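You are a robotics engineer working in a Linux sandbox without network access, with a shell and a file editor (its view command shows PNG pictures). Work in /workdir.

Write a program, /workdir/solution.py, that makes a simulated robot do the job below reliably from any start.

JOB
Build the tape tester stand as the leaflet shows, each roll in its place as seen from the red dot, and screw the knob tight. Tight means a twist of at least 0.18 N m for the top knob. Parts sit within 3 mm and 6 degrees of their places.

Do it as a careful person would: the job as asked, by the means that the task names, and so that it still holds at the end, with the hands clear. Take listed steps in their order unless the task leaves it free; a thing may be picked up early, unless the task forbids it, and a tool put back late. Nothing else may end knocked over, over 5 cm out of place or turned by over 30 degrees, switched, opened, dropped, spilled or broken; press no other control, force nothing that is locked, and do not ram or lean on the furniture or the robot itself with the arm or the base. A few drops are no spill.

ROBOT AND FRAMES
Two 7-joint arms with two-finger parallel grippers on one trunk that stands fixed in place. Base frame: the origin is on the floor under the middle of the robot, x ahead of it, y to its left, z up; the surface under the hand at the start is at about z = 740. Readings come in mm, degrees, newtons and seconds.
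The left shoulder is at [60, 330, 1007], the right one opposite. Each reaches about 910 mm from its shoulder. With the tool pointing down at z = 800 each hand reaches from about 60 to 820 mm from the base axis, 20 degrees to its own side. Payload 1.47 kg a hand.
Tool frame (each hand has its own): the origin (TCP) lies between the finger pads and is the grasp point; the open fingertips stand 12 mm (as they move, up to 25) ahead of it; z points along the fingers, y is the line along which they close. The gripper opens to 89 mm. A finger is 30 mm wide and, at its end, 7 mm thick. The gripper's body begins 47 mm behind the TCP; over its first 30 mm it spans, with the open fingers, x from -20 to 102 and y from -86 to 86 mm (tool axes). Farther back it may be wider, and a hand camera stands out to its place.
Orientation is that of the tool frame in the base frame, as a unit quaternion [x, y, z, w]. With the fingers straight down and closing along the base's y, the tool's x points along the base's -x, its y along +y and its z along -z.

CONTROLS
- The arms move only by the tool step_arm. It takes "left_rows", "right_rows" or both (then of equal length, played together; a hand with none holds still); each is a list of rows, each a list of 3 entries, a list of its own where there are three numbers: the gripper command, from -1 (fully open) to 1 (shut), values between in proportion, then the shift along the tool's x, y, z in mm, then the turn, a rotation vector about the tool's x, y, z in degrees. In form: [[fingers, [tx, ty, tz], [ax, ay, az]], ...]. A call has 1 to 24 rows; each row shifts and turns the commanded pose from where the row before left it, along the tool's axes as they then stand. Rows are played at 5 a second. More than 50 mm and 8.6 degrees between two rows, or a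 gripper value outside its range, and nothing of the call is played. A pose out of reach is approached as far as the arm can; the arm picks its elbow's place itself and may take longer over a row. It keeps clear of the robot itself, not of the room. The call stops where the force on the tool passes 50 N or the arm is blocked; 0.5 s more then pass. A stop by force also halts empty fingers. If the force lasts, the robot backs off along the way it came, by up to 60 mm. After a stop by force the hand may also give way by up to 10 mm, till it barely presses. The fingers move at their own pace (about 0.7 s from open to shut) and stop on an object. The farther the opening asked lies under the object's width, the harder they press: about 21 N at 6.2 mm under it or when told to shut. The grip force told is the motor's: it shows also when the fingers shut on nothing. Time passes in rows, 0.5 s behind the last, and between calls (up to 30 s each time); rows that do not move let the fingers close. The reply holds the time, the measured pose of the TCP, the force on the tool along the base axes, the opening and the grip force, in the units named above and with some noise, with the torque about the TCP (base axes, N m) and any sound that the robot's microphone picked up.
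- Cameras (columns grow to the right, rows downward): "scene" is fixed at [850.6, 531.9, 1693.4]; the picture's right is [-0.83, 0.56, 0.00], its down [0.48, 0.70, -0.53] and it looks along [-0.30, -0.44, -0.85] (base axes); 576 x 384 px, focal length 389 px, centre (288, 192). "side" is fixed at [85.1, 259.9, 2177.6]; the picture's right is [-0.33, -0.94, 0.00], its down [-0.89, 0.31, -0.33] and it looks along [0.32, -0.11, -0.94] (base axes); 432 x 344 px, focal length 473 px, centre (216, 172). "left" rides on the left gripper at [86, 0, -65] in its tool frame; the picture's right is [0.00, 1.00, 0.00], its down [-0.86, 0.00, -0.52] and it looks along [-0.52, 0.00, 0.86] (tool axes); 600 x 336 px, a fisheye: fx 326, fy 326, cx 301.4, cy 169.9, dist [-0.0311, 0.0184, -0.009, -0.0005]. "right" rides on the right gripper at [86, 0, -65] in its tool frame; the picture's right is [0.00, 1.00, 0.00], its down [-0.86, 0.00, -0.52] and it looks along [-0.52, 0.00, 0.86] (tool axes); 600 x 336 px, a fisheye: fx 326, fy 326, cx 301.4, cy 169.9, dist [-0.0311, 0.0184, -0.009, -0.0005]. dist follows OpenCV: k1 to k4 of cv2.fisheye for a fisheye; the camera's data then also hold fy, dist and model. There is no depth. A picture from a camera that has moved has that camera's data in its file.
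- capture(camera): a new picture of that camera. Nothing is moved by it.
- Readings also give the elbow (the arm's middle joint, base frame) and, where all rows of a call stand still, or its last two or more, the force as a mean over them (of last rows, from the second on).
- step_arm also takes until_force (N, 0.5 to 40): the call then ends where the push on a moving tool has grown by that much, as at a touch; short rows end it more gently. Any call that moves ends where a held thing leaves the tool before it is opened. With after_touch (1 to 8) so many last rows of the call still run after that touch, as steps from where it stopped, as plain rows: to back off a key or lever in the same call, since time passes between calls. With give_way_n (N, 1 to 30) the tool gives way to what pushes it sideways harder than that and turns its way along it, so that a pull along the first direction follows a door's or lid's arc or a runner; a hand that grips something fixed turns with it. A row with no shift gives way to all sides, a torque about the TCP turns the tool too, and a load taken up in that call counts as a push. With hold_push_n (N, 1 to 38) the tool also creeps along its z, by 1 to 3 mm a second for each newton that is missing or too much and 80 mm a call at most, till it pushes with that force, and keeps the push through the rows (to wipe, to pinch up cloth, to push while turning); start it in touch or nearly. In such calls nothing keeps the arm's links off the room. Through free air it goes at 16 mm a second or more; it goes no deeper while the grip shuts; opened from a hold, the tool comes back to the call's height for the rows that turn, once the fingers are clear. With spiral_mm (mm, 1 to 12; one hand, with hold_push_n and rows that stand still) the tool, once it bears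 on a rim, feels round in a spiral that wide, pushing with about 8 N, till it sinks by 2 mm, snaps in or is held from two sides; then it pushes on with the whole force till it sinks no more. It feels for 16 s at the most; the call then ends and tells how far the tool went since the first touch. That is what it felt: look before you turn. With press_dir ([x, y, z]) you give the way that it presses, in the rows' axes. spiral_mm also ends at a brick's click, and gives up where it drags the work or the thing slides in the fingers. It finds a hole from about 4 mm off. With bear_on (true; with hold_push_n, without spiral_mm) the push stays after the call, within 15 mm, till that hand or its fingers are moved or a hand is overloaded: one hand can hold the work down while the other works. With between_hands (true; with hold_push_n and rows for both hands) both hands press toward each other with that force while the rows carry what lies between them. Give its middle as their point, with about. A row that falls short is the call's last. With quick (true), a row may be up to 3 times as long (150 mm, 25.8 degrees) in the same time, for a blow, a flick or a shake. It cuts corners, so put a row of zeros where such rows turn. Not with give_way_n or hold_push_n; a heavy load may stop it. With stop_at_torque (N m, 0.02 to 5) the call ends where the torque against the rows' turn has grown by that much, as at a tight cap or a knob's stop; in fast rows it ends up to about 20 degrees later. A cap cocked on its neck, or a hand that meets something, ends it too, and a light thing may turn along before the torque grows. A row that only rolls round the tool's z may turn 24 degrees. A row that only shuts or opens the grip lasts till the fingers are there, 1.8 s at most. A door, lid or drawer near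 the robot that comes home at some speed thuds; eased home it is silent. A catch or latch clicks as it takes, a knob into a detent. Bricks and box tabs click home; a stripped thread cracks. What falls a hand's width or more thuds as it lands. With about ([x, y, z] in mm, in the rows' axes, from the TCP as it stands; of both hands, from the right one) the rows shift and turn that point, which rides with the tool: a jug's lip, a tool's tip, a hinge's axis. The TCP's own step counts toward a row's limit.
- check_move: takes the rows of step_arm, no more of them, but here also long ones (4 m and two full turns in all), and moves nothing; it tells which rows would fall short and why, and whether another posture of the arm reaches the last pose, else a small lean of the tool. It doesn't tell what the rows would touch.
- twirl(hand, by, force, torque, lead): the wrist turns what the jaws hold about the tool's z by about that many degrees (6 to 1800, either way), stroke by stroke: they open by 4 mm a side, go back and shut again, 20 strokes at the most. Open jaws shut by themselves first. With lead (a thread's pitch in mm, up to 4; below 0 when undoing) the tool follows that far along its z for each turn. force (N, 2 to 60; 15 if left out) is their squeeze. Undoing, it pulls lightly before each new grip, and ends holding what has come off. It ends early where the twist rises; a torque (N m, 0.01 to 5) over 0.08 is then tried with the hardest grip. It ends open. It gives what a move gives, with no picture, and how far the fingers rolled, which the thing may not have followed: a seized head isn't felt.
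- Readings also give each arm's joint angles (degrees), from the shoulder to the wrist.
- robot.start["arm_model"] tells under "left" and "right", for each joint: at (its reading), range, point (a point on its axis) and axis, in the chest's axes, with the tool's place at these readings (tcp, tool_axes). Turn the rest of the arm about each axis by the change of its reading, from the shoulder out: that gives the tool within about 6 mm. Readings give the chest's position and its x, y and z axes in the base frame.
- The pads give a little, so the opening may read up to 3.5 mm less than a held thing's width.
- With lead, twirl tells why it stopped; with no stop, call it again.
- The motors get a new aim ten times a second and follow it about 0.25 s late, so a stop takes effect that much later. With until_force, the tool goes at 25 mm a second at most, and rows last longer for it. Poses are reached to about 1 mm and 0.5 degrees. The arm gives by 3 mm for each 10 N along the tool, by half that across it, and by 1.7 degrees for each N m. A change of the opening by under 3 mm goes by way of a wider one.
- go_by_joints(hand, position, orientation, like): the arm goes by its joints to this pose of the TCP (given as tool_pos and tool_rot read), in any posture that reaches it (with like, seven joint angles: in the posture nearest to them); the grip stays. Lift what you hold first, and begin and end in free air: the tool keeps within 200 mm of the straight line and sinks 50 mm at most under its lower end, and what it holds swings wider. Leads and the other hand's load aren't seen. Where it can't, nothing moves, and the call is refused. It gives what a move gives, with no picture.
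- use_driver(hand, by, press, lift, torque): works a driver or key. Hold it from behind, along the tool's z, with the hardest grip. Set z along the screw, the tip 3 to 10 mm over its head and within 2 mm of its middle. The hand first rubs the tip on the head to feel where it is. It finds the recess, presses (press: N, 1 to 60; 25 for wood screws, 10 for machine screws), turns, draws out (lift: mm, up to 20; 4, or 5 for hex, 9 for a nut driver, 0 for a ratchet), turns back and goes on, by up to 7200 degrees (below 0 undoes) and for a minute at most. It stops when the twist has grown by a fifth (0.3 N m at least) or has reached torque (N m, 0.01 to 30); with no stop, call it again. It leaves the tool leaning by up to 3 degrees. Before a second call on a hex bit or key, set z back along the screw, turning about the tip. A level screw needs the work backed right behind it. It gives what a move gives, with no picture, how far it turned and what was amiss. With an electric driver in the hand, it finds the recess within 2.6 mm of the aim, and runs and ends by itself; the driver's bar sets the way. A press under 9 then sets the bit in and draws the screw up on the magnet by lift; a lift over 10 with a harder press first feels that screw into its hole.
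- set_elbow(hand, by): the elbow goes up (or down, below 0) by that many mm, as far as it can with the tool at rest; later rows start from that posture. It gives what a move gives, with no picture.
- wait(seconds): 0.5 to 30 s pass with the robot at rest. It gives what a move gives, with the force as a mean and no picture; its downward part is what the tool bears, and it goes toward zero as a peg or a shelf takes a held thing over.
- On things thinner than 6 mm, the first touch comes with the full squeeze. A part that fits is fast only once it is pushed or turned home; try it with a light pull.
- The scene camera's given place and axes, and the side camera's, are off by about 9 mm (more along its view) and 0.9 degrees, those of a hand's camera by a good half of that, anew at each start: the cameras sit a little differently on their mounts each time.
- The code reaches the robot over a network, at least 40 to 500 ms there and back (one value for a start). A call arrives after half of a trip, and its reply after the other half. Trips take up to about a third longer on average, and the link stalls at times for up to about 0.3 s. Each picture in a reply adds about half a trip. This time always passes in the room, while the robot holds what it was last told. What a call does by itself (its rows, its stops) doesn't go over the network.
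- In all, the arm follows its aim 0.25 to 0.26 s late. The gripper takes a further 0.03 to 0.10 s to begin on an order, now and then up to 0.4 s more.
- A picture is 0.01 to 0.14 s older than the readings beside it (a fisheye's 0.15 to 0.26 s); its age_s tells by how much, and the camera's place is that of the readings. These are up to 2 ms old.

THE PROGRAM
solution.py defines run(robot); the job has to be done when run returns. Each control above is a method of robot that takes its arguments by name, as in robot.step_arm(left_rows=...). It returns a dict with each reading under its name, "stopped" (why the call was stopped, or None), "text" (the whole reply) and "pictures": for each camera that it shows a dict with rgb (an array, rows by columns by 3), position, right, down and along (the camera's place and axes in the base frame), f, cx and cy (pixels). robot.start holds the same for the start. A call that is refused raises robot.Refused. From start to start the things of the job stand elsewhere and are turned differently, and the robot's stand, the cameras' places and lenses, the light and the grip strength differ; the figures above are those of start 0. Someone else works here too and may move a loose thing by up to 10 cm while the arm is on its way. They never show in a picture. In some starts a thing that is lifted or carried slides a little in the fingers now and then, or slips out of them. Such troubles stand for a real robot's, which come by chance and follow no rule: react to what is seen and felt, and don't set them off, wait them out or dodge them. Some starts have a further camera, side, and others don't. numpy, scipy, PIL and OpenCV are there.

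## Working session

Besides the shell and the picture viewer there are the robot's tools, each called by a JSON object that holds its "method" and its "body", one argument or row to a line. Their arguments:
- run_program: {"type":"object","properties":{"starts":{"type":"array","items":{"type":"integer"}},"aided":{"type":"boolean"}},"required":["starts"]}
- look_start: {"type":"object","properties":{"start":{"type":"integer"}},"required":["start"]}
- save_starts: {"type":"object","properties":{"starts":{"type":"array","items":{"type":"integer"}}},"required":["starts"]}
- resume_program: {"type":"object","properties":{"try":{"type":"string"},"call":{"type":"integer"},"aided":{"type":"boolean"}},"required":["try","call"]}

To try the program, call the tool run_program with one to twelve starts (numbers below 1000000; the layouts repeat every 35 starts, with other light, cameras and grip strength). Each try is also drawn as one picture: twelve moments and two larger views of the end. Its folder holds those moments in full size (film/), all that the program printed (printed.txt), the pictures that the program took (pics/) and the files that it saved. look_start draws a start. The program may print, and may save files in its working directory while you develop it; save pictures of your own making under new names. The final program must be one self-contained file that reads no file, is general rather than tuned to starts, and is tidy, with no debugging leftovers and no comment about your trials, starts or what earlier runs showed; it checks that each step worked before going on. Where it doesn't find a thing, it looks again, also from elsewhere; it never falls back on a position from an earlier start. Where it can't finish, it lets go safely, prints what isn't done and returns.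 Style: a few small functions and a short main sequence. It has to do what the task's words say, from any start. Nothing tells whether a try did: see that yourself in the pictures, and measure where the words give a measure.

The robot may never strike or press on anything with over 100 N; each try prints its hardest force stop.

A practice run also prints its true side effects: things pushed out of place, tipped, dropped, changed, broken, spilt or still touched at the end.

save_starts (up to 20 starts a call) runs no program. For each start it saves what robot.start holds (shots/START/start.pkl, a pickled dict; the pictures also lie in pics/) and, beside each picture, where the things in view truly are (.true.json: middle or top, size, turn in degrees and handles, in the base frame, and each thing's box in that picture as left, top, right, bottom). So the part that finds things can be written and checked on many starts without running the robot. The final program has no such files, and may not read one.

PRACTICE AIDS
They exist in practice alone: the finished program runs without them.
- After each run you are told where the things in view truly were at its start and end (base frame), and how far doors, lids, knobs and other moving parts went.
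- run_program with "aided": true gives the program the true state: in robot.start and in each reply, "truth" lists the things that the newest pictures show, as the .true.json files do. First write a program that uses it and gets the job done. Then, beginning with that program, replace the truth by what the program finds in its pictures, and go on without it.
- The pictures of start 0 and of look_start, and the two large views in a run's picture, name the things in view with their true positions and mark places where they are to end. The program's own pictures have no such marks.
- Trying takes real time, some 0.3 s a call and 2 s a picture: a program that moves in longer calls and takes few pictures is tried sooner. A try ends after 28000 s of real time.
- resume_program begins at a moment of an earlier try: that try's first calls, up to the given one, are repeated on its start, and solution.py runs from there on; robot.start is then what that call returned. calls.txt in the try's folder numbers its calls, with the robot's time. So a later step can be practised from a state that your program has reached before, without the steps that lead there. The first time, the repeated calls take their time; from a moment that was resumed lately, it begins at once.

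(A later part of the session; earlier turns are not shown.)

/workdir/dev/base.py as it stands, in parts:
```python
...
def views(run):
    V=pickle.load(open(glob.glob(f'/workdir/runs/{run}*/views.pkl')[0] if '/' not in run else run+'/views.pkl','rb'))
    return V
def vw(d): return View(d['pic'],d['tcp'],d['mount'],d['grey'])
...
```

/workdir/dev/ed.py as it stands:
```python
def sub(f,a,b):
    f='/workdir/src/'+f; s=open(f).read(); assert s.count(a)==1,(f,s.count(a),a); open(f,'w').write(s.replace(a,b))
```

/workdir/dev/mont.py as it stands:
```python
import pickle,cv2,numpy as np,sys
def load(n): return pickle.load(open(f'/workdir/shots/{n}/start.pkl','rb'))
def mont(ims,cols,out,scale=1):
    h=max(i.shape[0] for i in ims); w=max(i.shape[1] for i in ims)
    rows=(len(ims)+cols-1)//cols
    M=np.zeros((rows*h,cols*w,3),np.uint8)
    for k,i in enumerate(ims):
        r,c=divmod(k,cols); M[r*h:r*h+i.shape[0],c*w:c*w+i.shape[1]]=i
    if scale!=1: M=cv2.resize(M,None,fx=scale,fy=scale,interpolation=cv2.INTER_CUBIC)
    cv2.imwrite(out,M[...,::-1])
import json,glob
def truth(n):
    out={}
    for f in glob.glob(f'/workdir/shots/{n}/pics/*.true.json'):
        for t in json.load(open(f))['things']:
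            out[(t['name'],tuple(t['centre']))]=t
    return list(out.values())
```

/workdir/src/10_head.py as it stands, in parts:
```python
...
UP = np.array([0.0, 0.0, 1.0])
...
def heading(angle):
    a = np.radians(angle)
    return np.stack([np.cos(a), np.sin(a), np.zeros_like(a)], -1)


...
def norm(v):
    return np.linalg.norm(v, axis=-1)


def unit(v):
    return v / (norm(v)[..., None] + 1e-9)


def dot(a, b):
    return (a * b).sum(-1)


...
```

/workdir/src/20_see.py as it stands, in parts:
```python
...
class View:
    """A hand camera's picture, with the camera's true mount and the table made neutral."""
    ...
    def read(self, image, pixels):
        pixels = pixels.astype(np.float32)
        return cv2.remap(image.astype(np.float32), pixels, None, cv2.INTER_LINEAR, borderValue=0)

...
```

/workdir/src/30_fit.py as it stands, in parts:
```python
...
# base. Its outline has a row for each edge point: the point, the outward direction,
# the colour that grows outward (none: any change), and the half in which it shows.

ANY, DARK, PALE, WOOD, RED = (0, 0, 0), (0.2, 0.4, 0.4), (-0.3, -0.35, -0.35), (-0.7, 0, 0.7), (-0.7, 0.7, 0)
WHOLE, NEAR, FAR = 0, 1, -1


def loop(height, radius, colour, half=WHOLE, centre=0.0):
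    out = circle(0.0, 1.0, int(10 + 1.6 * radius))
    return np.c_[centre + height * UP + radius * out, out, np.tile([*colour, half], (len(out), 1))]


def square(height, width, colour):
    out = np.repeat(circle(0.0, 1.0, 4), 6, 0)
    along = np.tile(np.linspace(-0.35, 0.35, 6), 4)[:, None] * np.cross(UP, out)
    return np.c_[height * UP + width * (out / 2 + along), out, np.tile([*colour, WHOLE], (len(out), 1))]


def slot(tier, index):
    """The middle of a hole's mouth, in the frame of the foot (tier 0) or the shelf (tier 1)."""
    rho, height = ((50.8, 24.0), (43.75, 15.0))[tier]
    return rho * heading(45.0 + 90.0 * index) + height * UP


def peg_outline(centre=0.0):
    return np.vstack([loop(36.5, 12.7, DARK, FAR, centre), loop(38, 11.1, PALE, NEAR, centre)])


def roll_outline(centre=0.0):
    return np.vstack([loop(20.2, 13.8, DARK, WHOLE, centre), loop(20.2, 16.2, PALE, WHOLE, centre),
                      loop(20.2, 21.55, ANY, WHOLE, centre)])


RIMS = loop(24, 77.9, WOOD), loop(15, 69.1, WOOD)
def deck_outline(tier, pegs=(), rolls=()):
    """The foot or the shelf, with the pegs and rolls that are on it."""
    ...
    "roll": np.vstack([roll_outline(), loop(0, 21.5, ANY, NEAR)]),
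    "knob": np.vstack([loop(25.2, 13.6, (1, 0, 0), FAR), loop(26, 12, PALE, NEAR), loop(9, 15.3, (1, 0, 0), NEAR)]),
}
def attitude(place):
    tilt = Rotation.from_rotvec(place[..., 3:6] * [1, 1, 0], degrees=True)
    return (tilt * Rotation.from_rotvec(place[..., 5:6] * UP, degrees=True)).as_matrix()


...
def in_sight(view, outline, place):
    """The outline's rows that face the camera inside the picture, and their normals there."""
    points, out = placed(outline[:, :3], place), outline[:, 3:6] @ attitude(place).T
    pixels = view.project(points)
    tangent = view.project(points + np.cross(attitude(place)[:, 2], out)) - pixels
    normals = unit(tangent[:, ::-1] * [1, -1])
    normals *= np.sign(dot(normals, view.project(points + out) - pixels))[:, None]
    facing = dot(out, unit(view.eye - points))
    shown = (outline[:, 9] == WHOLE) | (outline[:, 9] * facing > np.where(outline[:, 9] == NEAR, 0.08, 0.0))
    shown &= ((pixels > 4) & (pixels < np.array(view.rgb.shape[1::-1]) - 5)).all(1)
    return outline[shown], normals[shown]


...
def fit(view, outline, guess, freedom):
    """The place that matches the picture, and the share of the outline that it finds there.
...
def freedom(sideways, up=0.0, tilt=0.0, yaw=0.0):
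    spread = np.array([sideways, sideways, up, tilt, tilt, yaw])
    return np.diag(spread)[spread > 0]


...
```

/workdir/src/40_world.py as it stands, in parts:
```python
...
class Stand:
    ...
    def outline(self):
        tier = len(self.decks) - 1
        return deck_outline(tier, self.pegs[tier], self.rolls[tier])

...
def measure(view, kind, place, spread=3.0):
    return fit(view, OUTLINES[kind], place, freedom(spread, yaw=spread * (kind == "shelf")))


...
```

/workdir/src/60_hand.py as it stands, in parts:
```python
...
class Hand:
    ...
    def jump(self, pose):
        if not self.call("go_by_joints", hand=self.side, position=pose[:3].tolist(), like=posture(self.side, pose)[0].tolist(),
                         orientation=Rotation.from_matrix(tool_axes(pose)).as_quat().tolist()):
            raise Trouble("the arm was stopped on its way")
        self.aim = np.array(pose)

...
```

```bash
cd /workdir; grep "^X" runs/016_start1/log.txt | sed -E 's/ +/ /g; s/None \[\]//' | cut -c1-400; tail -2 runs/016_start1/log.txt | cut -c1-250; cat > /tmp/a.py <<'E'
exec(open('/workdir/dev/base.py').read())
p=np.array([499,101,833.7,0,0,279.]);o=deck_outline(1,[0,1,2,3],[0,1,2,3])
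for d in views('016'):
    p,q=fit(vw(d),o,p,freedom(1,yaw=4));print(p[[0,1,5]],round(q,2))
E
python /tmp/a.py
```

```text
X push 2 limit 0.12 turned 4.5 1434.7 [498.7 102.1 916.4 68. 0.6] 32.1 24.8 [0.0, -0.1, 0.8] [-0.02, 0.0, -0.06] stopped in row 3 (left hand): the torque grew by the amount []
X push 2 limit 0.16 turned 4.3 1440.7 [498.9 101.8 916.3 68.2 0.7] 31.7 25.3 [0.2, -0.2, 0.3] [0.01, 0.0, 0.0] stopped in row 3 (left hand): the torque grew by the amount []
X push 2 limit 0.2 turned 3.9 1447.0 [498.9 101.8 916.3 68.6 0.7] 31.2 24.6 [1.2, -0.2, 0.6] [-0.05, -0.01, -0.12] stopped in row 3 (left hand): the torque grew by the amount []
X push 4 limit 0.16 turned 1.1 1453.0 [498.9 101.8 916.4 71.4 0.7] 31.5 24.3 [1.1, 0.6, -0.1] [0.01, -0.04, -0.09] stopped in row 2 (left hand): the torque grew by the amount []
X push 4 limit 0.2 turned 6.0 1459.4 [498.8 101.5 916.3 66.5 0.8] 31.2 24.8 [0.7, 0.0, 0.3] [0.01, -0.02, -0.08] stopped in row 4 (left hand): the torque grew by the amount []
X push 4 limit 0.24 turned 6.4 1465.8 [498.6 101.1 916. 66.1 0.5] 31.6 24.9 [-0.1, 0.3, -0.1] [-0.03, -0.03, -0.08] stopped in row 4 (left hand): the torque grew by the amount []
X push 6 limit 0.2 turned 5.8 1472.0 [498.5 101.2 915.3 66.7 0.5] 31.3 25.1 [-1.0, 0.9, 0.4] [0.01, 0.02, -0.16] stopped in row 5 (left hand): the torque grew by the amount []
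X push 6 limit 0.24 turned 6.2 1478.6 [498.6 101.3 916. 66.3 0.4] 31.1 24.5 [0.2, 0.3, 0.0] [-0.02, -0.05, -0.06] stopped in row 4 (left hand): the torque grew by the amount []
X push 6 limit 0.28 turned 8.7 1485.8 [498.6 101.3 915.1 63.8 0.3] 31.4 25.2 [-1.1, -0.1, 1.1] [-0.05, -0.02, -0.09] stopped in row 5 (left hand): the torque grew by the amount []
X push 8 limit 0.24 turned 7.7 1492.3 [498.9 101.3 915.1 64.8 0.5] 31.5 24.8 [0.5, -0.9, 0.1] [-0.02, 0.07, -0.16] stopped in row 5 (left hand): the torque grew by the amount []
X push 8 limit 0.28 turned 9.4 1500.0 [498.7 101.2 915. 63.1 0.5] 31.0 24.6 [-0.1, -0.7, -1.3] [-0.02, -0.02, -0.13] stopped in row 6 (left hand): the torque grew by the amount []
X push 8 limit 0.32 turned 12.2 1507.9 [499.1 101.5 914.7 60.3 0.6] 31.5 25.4 [0.4, 0.0, -0.4] [0.09, 0.06, -0.09] stopped in row 7 (left hand): the torque grew by the amount []
#76 1513.9 l wait  at [498.5 101.5 986.4  72.3   0.6] e [ 0.  -0.6  0. ] w 44.2 F [-0.7, 0.0, -0.4]  
END real 99 cpu 1
[499.52 101.53 280.01] 0.33
[499.47 101.62 280.13] 0.33
[499.71 101.32 279.97] 0.33
[499.71 101.31 279.96] 0.33
[499.71 101.33 279.92] 0.32
[499.74 101.34 280.01] 0.31
[499.48 101.35 279.97] 0.33
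[499.47 101.5  279.96] 0.33
[499.52 101.53 279.92] 0.33
[499.8  101.48 279.89] 0.33
[499.64 101.51 279.61] 0.3
[499.61 101.47 279.75] 0.32
[499.9  101.61 279.76] 0.34
[499.69 101.66 279.38] 0.43
```

```bash
cd /workdir
python - <<'E'
exec(open('dev/ed.py').read())
sub('30_fit.py','''# the colour that grows outward (none: any change), and the half in which it shows.''','''# the colour that grows outward (none: any change), and the range of viewing slopes
# (outward over upward) from which it shows.''')
sub('30_fit.py','WHOLE, NEAR, FAR = 0, 1, -1','WHOLE, NEAR, FAR = (-99, 99), (0.08, 99), (-99, 0)')
sub('30_fit.py','''def loop(height, radius, colour, half=WHOLE, centre=0.0):''','''def loop(height, radius, colour, slopes=WHOLE, centre=0.0):''')
sub('30_fit.py','[*colour, half]','[*colour, *slopes]')
sub('30_fit.py','[*colour, WHOLE]','[*colour, *WHOLE]')
sub('30_fit.py','''    facing = dot(out, unit(view.eye - points))
    shown = (outline[:, 9] == WHOLE) | (outline[:, 9] * facing > np.where(outline[:, 9] == NEAR, 0.08, 0.0))
''','''    slope = dot(out, view.eye - points) / ((view.eye - points) @ attitude(place)[:, 2])
    shown = (outline[:, 9] < slope) & (slope < outline[:, 10])
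''')
sub('30_fit.py','''np.vstack([loop(25.2, 13.6, (1, 0, 0), FAR), loop(26, 12, PALE, NEAR), loop(9, 15.3, (1, 0, 0), NEAR)])''','''np.vstack([loop(26.1, 12, ANY), loop(20, 15.8, ANY, (-0.6, 0)), loop(9.5, 15.5, ANY, (0.08, 0.6))])''')
E
cat > /tmp/a.py <<'E'
exec(open('/workdir/dev/base.py').read())
W=views('011');A=views('009')
mount={'left':W[59]['mount'],'right':[d for d in W if d['side']=='right'][0]['mount']}
for d in [A[n] for n in (6,7,8,11,13)]+[W[n] for n in (33,34,37,41,42,49,50,53,57,58)]:
    v=View(d['pic'],d['tcp'],mount[d['side']],d['grey']);r=[]
    for g in ([677.5,48.3],[675,51],[674,47]):
        p,q=measure(v,'knob',np.array([*g,740,0,0,0]));r.append((*(p[:2]-[676.57,49.31]).round(1).tolist(),round(float(q),2)))
    print(round(norm(v.eye-p[:3])),r)
BOSS=np.vstack([loop(51,14.6,ANY),square(51,12.7,DARK)])
def outl(tier,pegs,rolls,mode):
    e=[RIMS[tier]]+[loop(24, 7, RED, WHOLE, 64 * heading(0.0))]*(tier==0)+[BOSS]*(tier==1 and mode>0)
    for i in range(4):
        m=slot(tier,i)
        e.append(roll_outline(m) if i in rolls and mode<2 else peg_outline(m-10*UP) if i in pegs else loop(0,13.4,DARK,WHOLE,m))
    return np.vstack(e)
k=0
for run,V in (('009',A),('011',W)):
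  for n,d in enumerate(V):
    for f in d['fits']:
        if f['who'] in('find_stand','line_up') and len(f['outline'])>200:
            tier=int(f['place'][2]>800);L=len(f['outline']);nr=(L-len(deck_outline(tier,range(4))))//(len(roll_outline())-len(peg_outline()))
            if nr<1: continue
            v=vw(d);r=[]
            for mode in (0,1,2):
                p,q=fit(v,outl(tier,range(4),range(nr),mode),f['guess'],f['free']);r.append(f"{p[[0,1,5]].round(1)} {q:.2f}")
            if tier:
                p,q=fit(v,BOSS,p,freedom(1));r.append(f"{p[[0,1]].round(1)} {q:.2f}")
            print(run,n,f['who'][:4],nr,*r,sep=' | ')
E
python /tmp/a.py
```

```text
408 [(0.5, -0.4, 0.88), (0.4, -0.4, 0.88), (0.4, -0.4, 0.88)]
404 [(0.1, -0.1, 0.86), (0.1, -0.1, 0.86), (0.1, -0.1, 0.86)]
401 [(-0.4, 0.1, 0.85), (-0.4, 0.1, 0.85), (-0.4, 0.1, 0.88)]
411 [(-0.1, 0.1, 0.91), (-0.1, 0.2, 0.91), (-0.1, 0.1, 0.91)]
374 [(0.1, 0.1, 0.77), (0.1, 0.1, 0.77), (0.1, 0.1, 0.77)]
174 [(-0.0, 0.1, 0.56), (-0.0, 0.1, 0.56), (-0.0, 0.1, 0.58)]
139 [(-0.4, 0.4, 0.72), (-0.4, 0.4, 0.72), (-0.4, 0.4, 0.72)]
487 [(0.5, -0.5, 0.77), (0.5, -0.4, 0.77), (0.5, -0.5, 0.77)]
175 [(-0.2, 0.1, 0.56), (-0.2, 0.1, 0.56), (-0.2, 0.1, 0.56)]
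139 [(-0.1, 0.1, 0.74), (-0.1, 0.1, 0.74), (-0.1, 0.1, 0.74)]
174 [(-0.0, -0.1, 0.54), (-0.0, -0.1, 0.56), (-0.0, -0.1, 0.52)]
138 [(-0.4, 0.2, 0.74), (-0.4, 0.2, 0.72), (-0.4, 0.2, 0.72)]
525 [(0.4, -0.3, 0.81), (0.4, -0.2, 0.81), (0.4, -0.3, 0.81)]
174 [(-0.2, -0.1, 0.61), (-0.2, -0.0, 0.59), (-0.2, -0.0, 0.61)]
139 [(-0.3, 0.2, 0.77), (-0.3, 0.2, 0.77), (-0.3, 0.2, 0.77)]
009 | 33 | find | 1 | [503.  101.6 280.2] 0.70 | [503.  101.6 280.2] 0.70 | [503.  101.6 280.2] 0.92
009 | 34 | find | 1 | [502.9 101.5 280.1] 0.70 | [502.9 101.5 280.1] 0.70 | [502.8 101.5 280.1] 0.94
009 | 35 | line | 1 | [502.5 101.3 280. ] 0.51 | [502.5 101.3 280. ] 0.51 | [502.5 101.4 280.1] 0.71
009 | 39 | find | 2 | [502.4 101.7 279.6] 0.57 | [502.4 101.7 279.6] 0.57 | [502.4 101.6 279.6] 0.92
009 | 40 | line | 2 | [503.1 101.5 279.3] 0.42 | [503.1 101.5 279.3] 0.42 | [503.  101.5 279.6] 0.63
009 | 44 | find | 2 | [502.4 102.1 279.8] 0.66 | [502.4 102.1 279.8] 0.66 | [502.4 102.  279.7] 0.93
009 | 45 | line | 2 | [502.5 102.5 279.6] 0.48 | [502.5 102.5 279.6] 0.48 | [502.5 102.5 279.7] 0.69
009 | 49 | find | 3 | [502.3 101.9 279.6] 0.62 | [502.3 101.9 279.6] 0.62 | [502.4 101.9 279.7] 0.96
009 | 50 | line | 3 | [502.5 101.8 279.7] 0.40 | [502.5 101.8 279.7] 0.40 | [502.6 101.7 279.6] 0.62
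009 | 54 | find | 3 | [502.3 102.  279.5] 0.74 | [502.3 102.  279.5] 0.74 | [502.4 101.7 279.8] 0.87
009 | 55 | line | 3 | [502.2 101.8 278.5] 0.43 | [502.2 101.8 278.5] 0.43 | [502.7 102.  279.4] 0.51
009 | 59 | find | 4 | [502.3 102.6 279.8] 0.64 | [502.3 102.6 279.8] 0.64 | [502.2 101.9 279.8] 0.77
009 | 61 | find | 4 | [500.8 102.3 279.2] 0.62 | [500.8 102.3 279.2] 0.62 | [500.7 101.6 279.1] 0.75
009 | 63 | find | 4 | [498.6 101.8 279.7] 0.63 | [498.6 101.8 279.7] 0.63 | [498.3 101.2 279.7] 0.76
011 | 12 | find | 1 | [498.2 101.  280.7] 0.61 | [498.3 100.9 280.7] 0.66 | [498.2 100.9 280.5] 0.80 | [498.4 100.8] 0.89
011 | 13 | line | 1 | [498.6 100.5 280.6] 0.38 | [498.7 100.5 280.5] 0.38 | [498.7 100.5 281.3] 0.43 | [500.1 100.8] 0.42
011 | 17 | find | 2 | [498.2 100.9 280.4] 0.49 | [498.2 100.8 280.4] 0.55 | [498.2 100.7 279.8] 0.78 | [498.3 100.7] 0.98
011 | 18 | line | 2 | [498.1 100.6 280.4] 0.44 | [498.2 100.5 280.3] 0.50 | [498.2 100.3 279.9] 0.70 | [498.3 100.4] 1.00
011 | 22 | find | 3 | [499.3 101.2 280.8] 0.43 | [498.6 100.8 280.1] 0.49 | [498.4 100.7 279.9] 0.76 | [498.3 100.7] 0.93
011 | 23 | line | 3 | [499.8 101.4 280.5] 0.38 | [498.9 100.9 279.7] 0.41 | [498.7 100.9 279.8] 0.65 | [498.8 101. ] 0.98
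011 | 27 | find | 4 | [498.4 101.  280.3] 0.60 | [498.4 100.9 280.3] 0.62 | [498.1 100.8 279.8] 0.86 | [498.2 100.8] 0.98
011 | 35 | find | 4 | [498.4 101.1 280.2] 0.61 | [498.3 101.1 280.2] 0.64 | [498.2 100.9 280. ] 0.84 | [498.1 100.9] 1.00
011 | 44 | find | 4 | [498.7 101.3 280. ] 0.60 | [498.7 101.  279.8] 0.63 | [498.4 100.5 279.8] 0.83 | [498.2 100.6] 0.96
011 | 51 | find | 4 | [498.5 100.5 280.2] 0.60 | [498.4 100.5 280.2] 0.62 | [498.2 100.4 279.9] 0.85 | [498.2 100.3] 0.93
011 | 59 | find | 4 | [499.  100.8 279.5] 0.44 | [498.6 101.1 279.5] 0.48 | [498.2 101.  279.8] 0.71 | [498.1 101. ] 0.88
011 | 60 | line | 4 | [498.1 101.9 280.3] 0.31 | [498.  101.8 280.2] 0.33 | [497.9 101.1 279.7] 0.56 | [498.2 100.9] 0.60
```

```bash
cd /workdir && ls -la . src dev && wc -l src/*.py && cat src/10_head.py src/20_see.py
```

```text
.:
total 100
drwxr-xr-x 10 agent agent  4096 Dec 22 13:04 .
drwxr-xr-x 22 root  root   4096 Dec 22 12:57 ..
drwxr-xr-x  2 agent agent  4096 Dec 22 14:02 __pycache__
drwxr-xr-x  2 agent agent  4096 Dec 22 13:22 dev
drwxr-xr-x  2 agent agent  4096 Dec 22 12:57 pics
drwxr-xr-x 19 agent agent  4096 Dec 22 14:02 runs
drwxr-xr-x 37 agent agent  4096 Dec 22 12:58 shots
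-rw-r--r--  1 agent agent 56379 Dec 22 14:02 solution.py
drwxr-xr-x  2 agent agent  4096 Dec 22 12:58 src
drwxr-xr-x  3 agent agent  4096 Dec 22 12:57 start0
drwxr-xr-x  2 agent agent  4096 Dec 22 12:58 view

dev:
total 132
drwxr-xr-x  2 agent agent 4096 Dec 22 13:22 .
drwxr-xr-x 10 agent agent 4096 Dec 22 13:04 ..
-rw-r--r--  1 agent agent 8094 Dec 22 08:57 M008.pkl
-rw-r--r--  1 agent agent 2395 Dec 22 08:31 ba1.py
-rw-r--r--  1 agent agent 2660 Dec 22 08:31 ba2.py
-rw-r--r--  1 agent agent 2383 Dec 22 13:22 base.py
-rwxr-xr-x  1 agent agent  250 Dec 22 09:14 build.sh
-rw-r--r--  1 agent agent 2273 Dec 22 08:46 col1.py
-rw-r--r--  1 agent agent 1594 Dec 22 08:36 collect1.py
-rw-r--r--  1 agent agent  132 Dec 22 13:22 ed.py
-rw-r--r--  1 agent agent 1779 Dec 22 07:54 explore1.py
-rw-r--r--  1 agent agent 1164 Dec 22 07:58 explore2.py
-rw-r--r--  1 agent agent 1810 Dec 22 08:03 explore3.py
-rw-r--r--  1 agent agent 1578 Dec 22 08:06 explore4.py
-rw-r--r--  1 agent agent 2244 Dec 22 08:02 geo.py
-rwxr-xr-x  1 agent agent  146 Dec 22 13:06 lg.sh
-rw-r--r--  1 agent agent 3425 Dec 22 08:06 lib0.py
-rw-r--r--  1 agent agent  200 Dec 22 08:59 m0left.npy
-rw-r--r--  1 agent agent 2375 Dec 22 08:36 meas.py
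-rw-r--r--  1 agent agent  739 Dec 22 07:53 mont.py
-rwxr-xr-x  1 agent agent  801 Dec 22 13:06 resume.sh
-rw-r--r--  1 agent agent  931 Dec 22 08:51 t2.py
-rw-r--r--  1 agent agent 1709 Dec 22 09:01 t3.py
-rw-r--r--  1 agent agent 1551 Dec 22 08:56 t_cal.py
-rw-r--r--  1 agent agent 3387 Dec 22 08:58 t_dim.py
-rw-r--r--  1 agent agent 1018 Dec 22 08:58 t_fit.py
-rw-r--r--  1 agent agent  830 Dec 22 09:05 t_plan.py
-rw-r--r--  1 agent agent 1453 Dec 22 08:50 t_see.py
-rw-r--r--  1 agent agent  813 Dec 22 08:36 test_ik.py
-rw-r--r--  1 agent agent  327 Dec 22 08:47 v1.py
-rw-r--r--  1 agent agent  344 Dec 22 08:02 x005.npy
-rw-r--r--  1 agent agent  344 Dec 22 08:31 x007.npy

src:
total 76
drwxr-xr-x  2 agent agent  4096 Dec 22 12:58 .
drwxr-xr-x 10 agent agent  4096 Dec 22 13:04 ..
-rw-r--r--  1 agent agent  3324 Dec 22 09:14 10_head.py
-rw-r--r--  1 agent agent  5864 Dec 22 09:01 20_see.py
-rw-r--r--  1 agent agent  7706 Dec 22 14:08 30_fit.py
-rw-r--r--  1 agent agent  8240 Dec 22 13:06 40_world.py
-rw-r--r--  1 agent agent  7244 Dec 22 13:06 50_plan.py
-rw-r--r--  1 agent agent  5066 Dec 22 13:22 60_hand.py
-rw-r--r--  1 agent agent 10803 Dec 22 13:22 70_job.py
-rw-r--r--  1 agent agent  1577 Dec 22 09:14 80_run.py
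-rw-r--r--  1 agent agent  3412 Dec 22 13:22 90_dev.py
   97 src/10_head.py
  123 src/20_see.py
  164 src/30_fit.py
  178 src/40_world.py
  149 src/50_plan.py
  112 src/60_hand.py
  253 src/70_job.py
   53 src/80_run.py
   51 src/90_dev.py
 1180 total
"""Build the tape tester stand: pegs, rolls, shelf, pegs, rolls, knob.

Lengths are in mm and angles in degrees, in the base frame. A hand's pose is
[x, y, z, yaw, lean]: the TCP, the direction of the hand's camera side, and how
far the fingers point toward that side. The fingers always close level.
"""
from collections import defaultdict
from contextlib import suppress
from dataclasses import dataclass, field
from functools import partial
from itertools import product

import cv2
import numpy as np
from scipy.ndimage import gaussian_filter1d, map_coordinates
from scipy.optimize import least_squares, linear_sum_assignment
from scipy.spatial.transform import Rotation

TABLE = 740.0
UP = np.array([0.0, 0.0, 1.0])
SIGN = {"left": 1, "right": -1}


class Trouble(Exception):
    """A step did not work out."""


# ---------------------------------------------------------------- geometry

def wrap(angle):
    return (angle + 180.0) % 360.0 - 180.0


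def heading(angle):
    a = np.radians(angle)
    return np.stack([np.cos(a), np.sin(a), np.zeros_like(a)], -1)


def bearing(v):
    return np.degrees(np.arctan2(v[..., 1], v[..., 0]))


def norm(v):
    return np.linalg.norm(v, axis=-1)


def unit(v):
    return v / (norm(v)[..., None] + 1e-9)


def dot(a, b):
    return (a * b).sum(-1)


def circle(centre, radius, count):
    return centre + radius * heading(np.arange(count) * 360.0 / count)


def tool_axes(pose):
    """The tool's x, y and z as the columns of a matrix, for one pose or many."""
    side, lean = heading(pose[..., 3]), np.radians(pose[..., 4:5])
    x = side * np.cos(lean) + UP * np.sin(lean)
    z = side * np.sin(lean) - UP * np.cos(lean)
    return np.stack([x, np.cross(z, x), z], -1)


def shoulder(side):
    return np.array([60.0, 330.0 * SIGN[side], 1007.0])


def posture(side, pose):
    """Joint angles with the elbow straight up, and whether they are comfortable."""
    upper, fore = 297.7, 351.2
    axes = tool_axes(pose)
    x, z = axes[..., 0], axes[..., 2]
    flange = pose[..., :3] - 247.0 * z - shoulder(side)
    forearm = unit(flange * [1, 1, 0])
    for _ in range(8):
        offset = unit(forearm - dot(forearm, z)[..., None] * z)
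        wrist = flange - 76.0 * offset
        span, out = norm(wrist), norm(wrist[..., :2])
        rise = np.arctan2(wrist[..., 2], out)
        bend = [np.arccos(np.clip((a * a + span ** 2 - b * b) / (2 * a * span), -1, 1))
                for a, b in ((upper, fore), (fore, upper))]
        pitch = rise - bend[1] - np.radians(12.75)
        level = unit(wrist * [1, 1, 0])
        forearm = level * np.cos(pitch)[..., None] + UP * np.sin(pitch)[..., None]
    across = np.cross(UP, level)
    j2 = 79.84 - np.degrees(rise + bend[0])
    j5 = np.degrees(np.arctan2(-dot(z, across), dot(z, np.cross(across, forearm))))
    j6 = np.degrees(np.arccos(np.clip(dot(forearm, z), -1, 1)))
    j7 = np.degrees(np.arctan2(dot(np.cross(x, offset), z), dot(x, offset)))
    s = SIGN[side]
    joints = np.stack([-s * bearing(wrist), j2, 0 * j2, 90 - j2 - np.degrees(pitch), s * j5, j6, s * j7], -1)
    elbow_y = upper * np.cos(rise + bend[0]) * level[..., 1]
    off_wall = (side == "left") | (elbow_y > np.minimum(-55, wrist[..., 1]))
    return joints, off_wall & (span < 640) & (out > 190) & (abs(j5) < 80) & (j6 > 22) & (abs(j7) < 166)


# ------------------------------------------------------------------ seeing

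class View:
    """A hand camera's picture, with the camera's true mount and the table made neutral."""

    def __init__(self, picture, tcp, mount, grey):
        self.picture, self.tcp = picture, tcp
        self.set_mount(mount)
        self.rgb = (picture["rgb"] / grey).astype(np.float32)
        self.hue, self.saturation, value = cv2.split(cv2.cvtColor(self.rgb, cv2.COLOR_RGB2HSV))
        self.wood = self.tint(27, 62, 0.1) & (self.rgb[..., 0] - self.rgb[..., 2] > 0.22)
        fingers = (value < 0.45) & (self.saturation < 0.35) & (np.arange(len(value))[:, None] > 205)
        self.clear = 1 - cv2.morphologyEx(fingers.astype(np.float32), cv2.MORPH_OPEN, np.ones((7, 7)))

    def set_mount(self, mount):
        """The mount is the lens's offset from the TCP and its small turn, both in the stated axes."""
        axes = stated_axes(self.picture)
        self.eye = self.tcp + mount[:3] @ axes
        self.axes = Rotation.from_rotvec(mount[3:], degrees=True).as_matrix().T @ axes

    def project(self, points):
        q = (points - self.eye) @ self.axes.T
        r = norm(q[..., :2]) + 1e-9
        angle = np.minimum(np.arctan2(r, q[..., 2]), 1.3)
        bent = angle * np.polyval([*self.picture["dist"][::-1], 1], angle * angle)
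        return q[..., :2] * (self.picture["f"] * bent / r)[..., None] + [self.picture["cx"], self.picture["cy"]]

    def read(self, image, pixels):
        pixels = pixels.astype(np.float32)
        return cv2.remap(image.astype(np.float32), pixels, None, cv2.INTER_LINEAR, borderValue=0)

    def tint(self, low, high, saturation):
        return (self.hue > low) & (self.hue < high) & (self.saturation > saturation)


def stated_axes(picture):
    return np.array([picture[k] for k in ("right", "down", "along")])


def table_grey(picture):
    rgb = picture["rgb"].reshape(-1, 3).astype(float)
    return np.median(rgb[(rgb.min(1) > 60) & (rgb[:, 2] > 0.8 * rgb.max(1))], 0)


CELL = 1.5


def grid(low, high):
    x, y = np.meshgrid(np.arange(low[0], high[0], CELL), np.arange(low[1], high[1], CELL), indexing="ij")
    return np.stack([x, y, np.full_like(x, TABLE)], -1).astype(np.float32)


def ring_mean(image, inner, outer):
    steps = np.arange(-int(outer / CELL) - 1, int(outer / CELL) + 2) * CELL
    r = np.hypot(steps[:, None], steps)
    kernel = np.clip((r - inner) / CELL + 0.5, 0, 1) * np.clip((outer - r) / CELL + 0.5, 0, 1)
    return cv2.filter2D(image, -1, kernel / kernel.sum())


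def signs_of_things(view, cells):
    """Per kind of thing: how much each table cell looks like its middle, and whether it is in sight."""
    low, middle, high = (view.project(cells + h * UP) for h in (6, 21, 36))
    wood = view.read(view.wood, middle)
    brown = [view.read(view.tint(10, 28, 0.25), level) for level in (low, middle, high)]
    green = view.read(view.tint(120, 175, 0.12), middle)
    colour = np.log(view.read(view.rgb, middle) + 0.12)
    core, tape, bore, around = (ring_mean(colour, *r) for r in ((13.7, 15.5), (17, 20), (0, 11), (26, 32)))
    blotchy = np.sqrt(abs(ring_mean(colour ** 2, 17, 20) - tape ** 2).sum(2))
    white = core.min(2) - np.maximum(tape.min(2), ring_mean(colour, 10, 12.5).min(2))
    paper = cv2.blur(np.log(view.read(view.rgb.min(2), low) + 0.12), (3, 3))
    clear = view.read(view.clear, middle)
    small, large = ring_mean(clear, 0, 24), ring_mean(clear, 55, 85)
    return {
        "foot": (ring_mean(wood, 64, 75) - ring_mean(wood, 82, 92), large),
        "shelf": (ring_mean(wood, 55, 65) - ring_mean(wood, 71, 77), large),
        "peg": (np.minimum(ring_mean(brown[0], 0, 8), ring_mean(brown[2], 0, 8)) - ring_mean(brown[1], 26, 32), small),
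        "knob": (ring_mean(green, 0, 14) - ring_mean(green, 24, 30), small),
        "roll": (2 * np.minimum(norm(tape - bore), norm(tape - around)) - 2 * blotchy + 2 * np.maximum(white, 0), small),
        "tray": (view.read(view.wood, low), small),
        "edge": (np.clip(cv2.filter2D(paper, -1, np.c_[[-1.0, 0, 0, 0, 0, 0, 1]]) / 0.3, 0, 1), small),
    }


def likeness(views, cells):
    """Blend the signs from all views, the steep ones counting most."""
    total, weights = defaultdict(float), defaultdict(lambda: 1e-3)
    for view in views:
        steep = unit(view.eye - cells)[..., 2] ** 6
        for kind, (score, seen) in signs_of_things(view, cells).items():
            weight = steep * np.clip(seen * 10 - 9, 0, 1)
            total[kind] += weight * score
            weights[kind] += weight
    return {kind: total[kind] / weights[kind] for kind in total}


def peaks(cells, score, least, apart):
    score, found = score.copy(), []
    while score.max() > least:
        found.append(cells.reshape(-1, 3)[score.argmax()].astype(float))
        score[norm(cells - found[-1]) < apart] = 0
    return found


def find_leaflet(cells, edge):
    """The middle of the leaflet's lower edge, and the way that it leans."""
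    best = (0, None, None)
    for yaw in np.arange(-15.0, 15.1, 1.0):
        half = 210 * heading(yaw + 90)[1::-1] / CELL
        kernel = cv2.line(np.zeros((81, 285)), *(np.round([142, 40] + s * half).astype(int) for s in (1, -1)), 1)
        match = cv2.filter2D(edge, -1, kernel / kernel.sum(), borderType=cv2.BORDER_CONSTANT)
        if match.max() > best[0]:
            best = match.max(), cells.reshape(-1, 3)[match.argmax()].astype(float), yaw
    return best


def find_trays(cells, wood):
    """The four corners of each tray."""
    solid = cv2.morphologyEx((wood > 0.5).astype(np.uint8), cv2.MORPH_OPEN, np.ones((11, 11)))
    patches = [p for p in cv2.findContours(solid, cv2.RETR_EXTERNAL, cv2.CHAIN_APPROX_SIMPLE)[0]
               if cv2.contourArea(p) * CELL ** 2 > 9000]
    return [cells[0, 0, :2] + CELL * cv2.boxPoints(cv2.minAreaRect(p))[:, ::-1] for p in patches]
```

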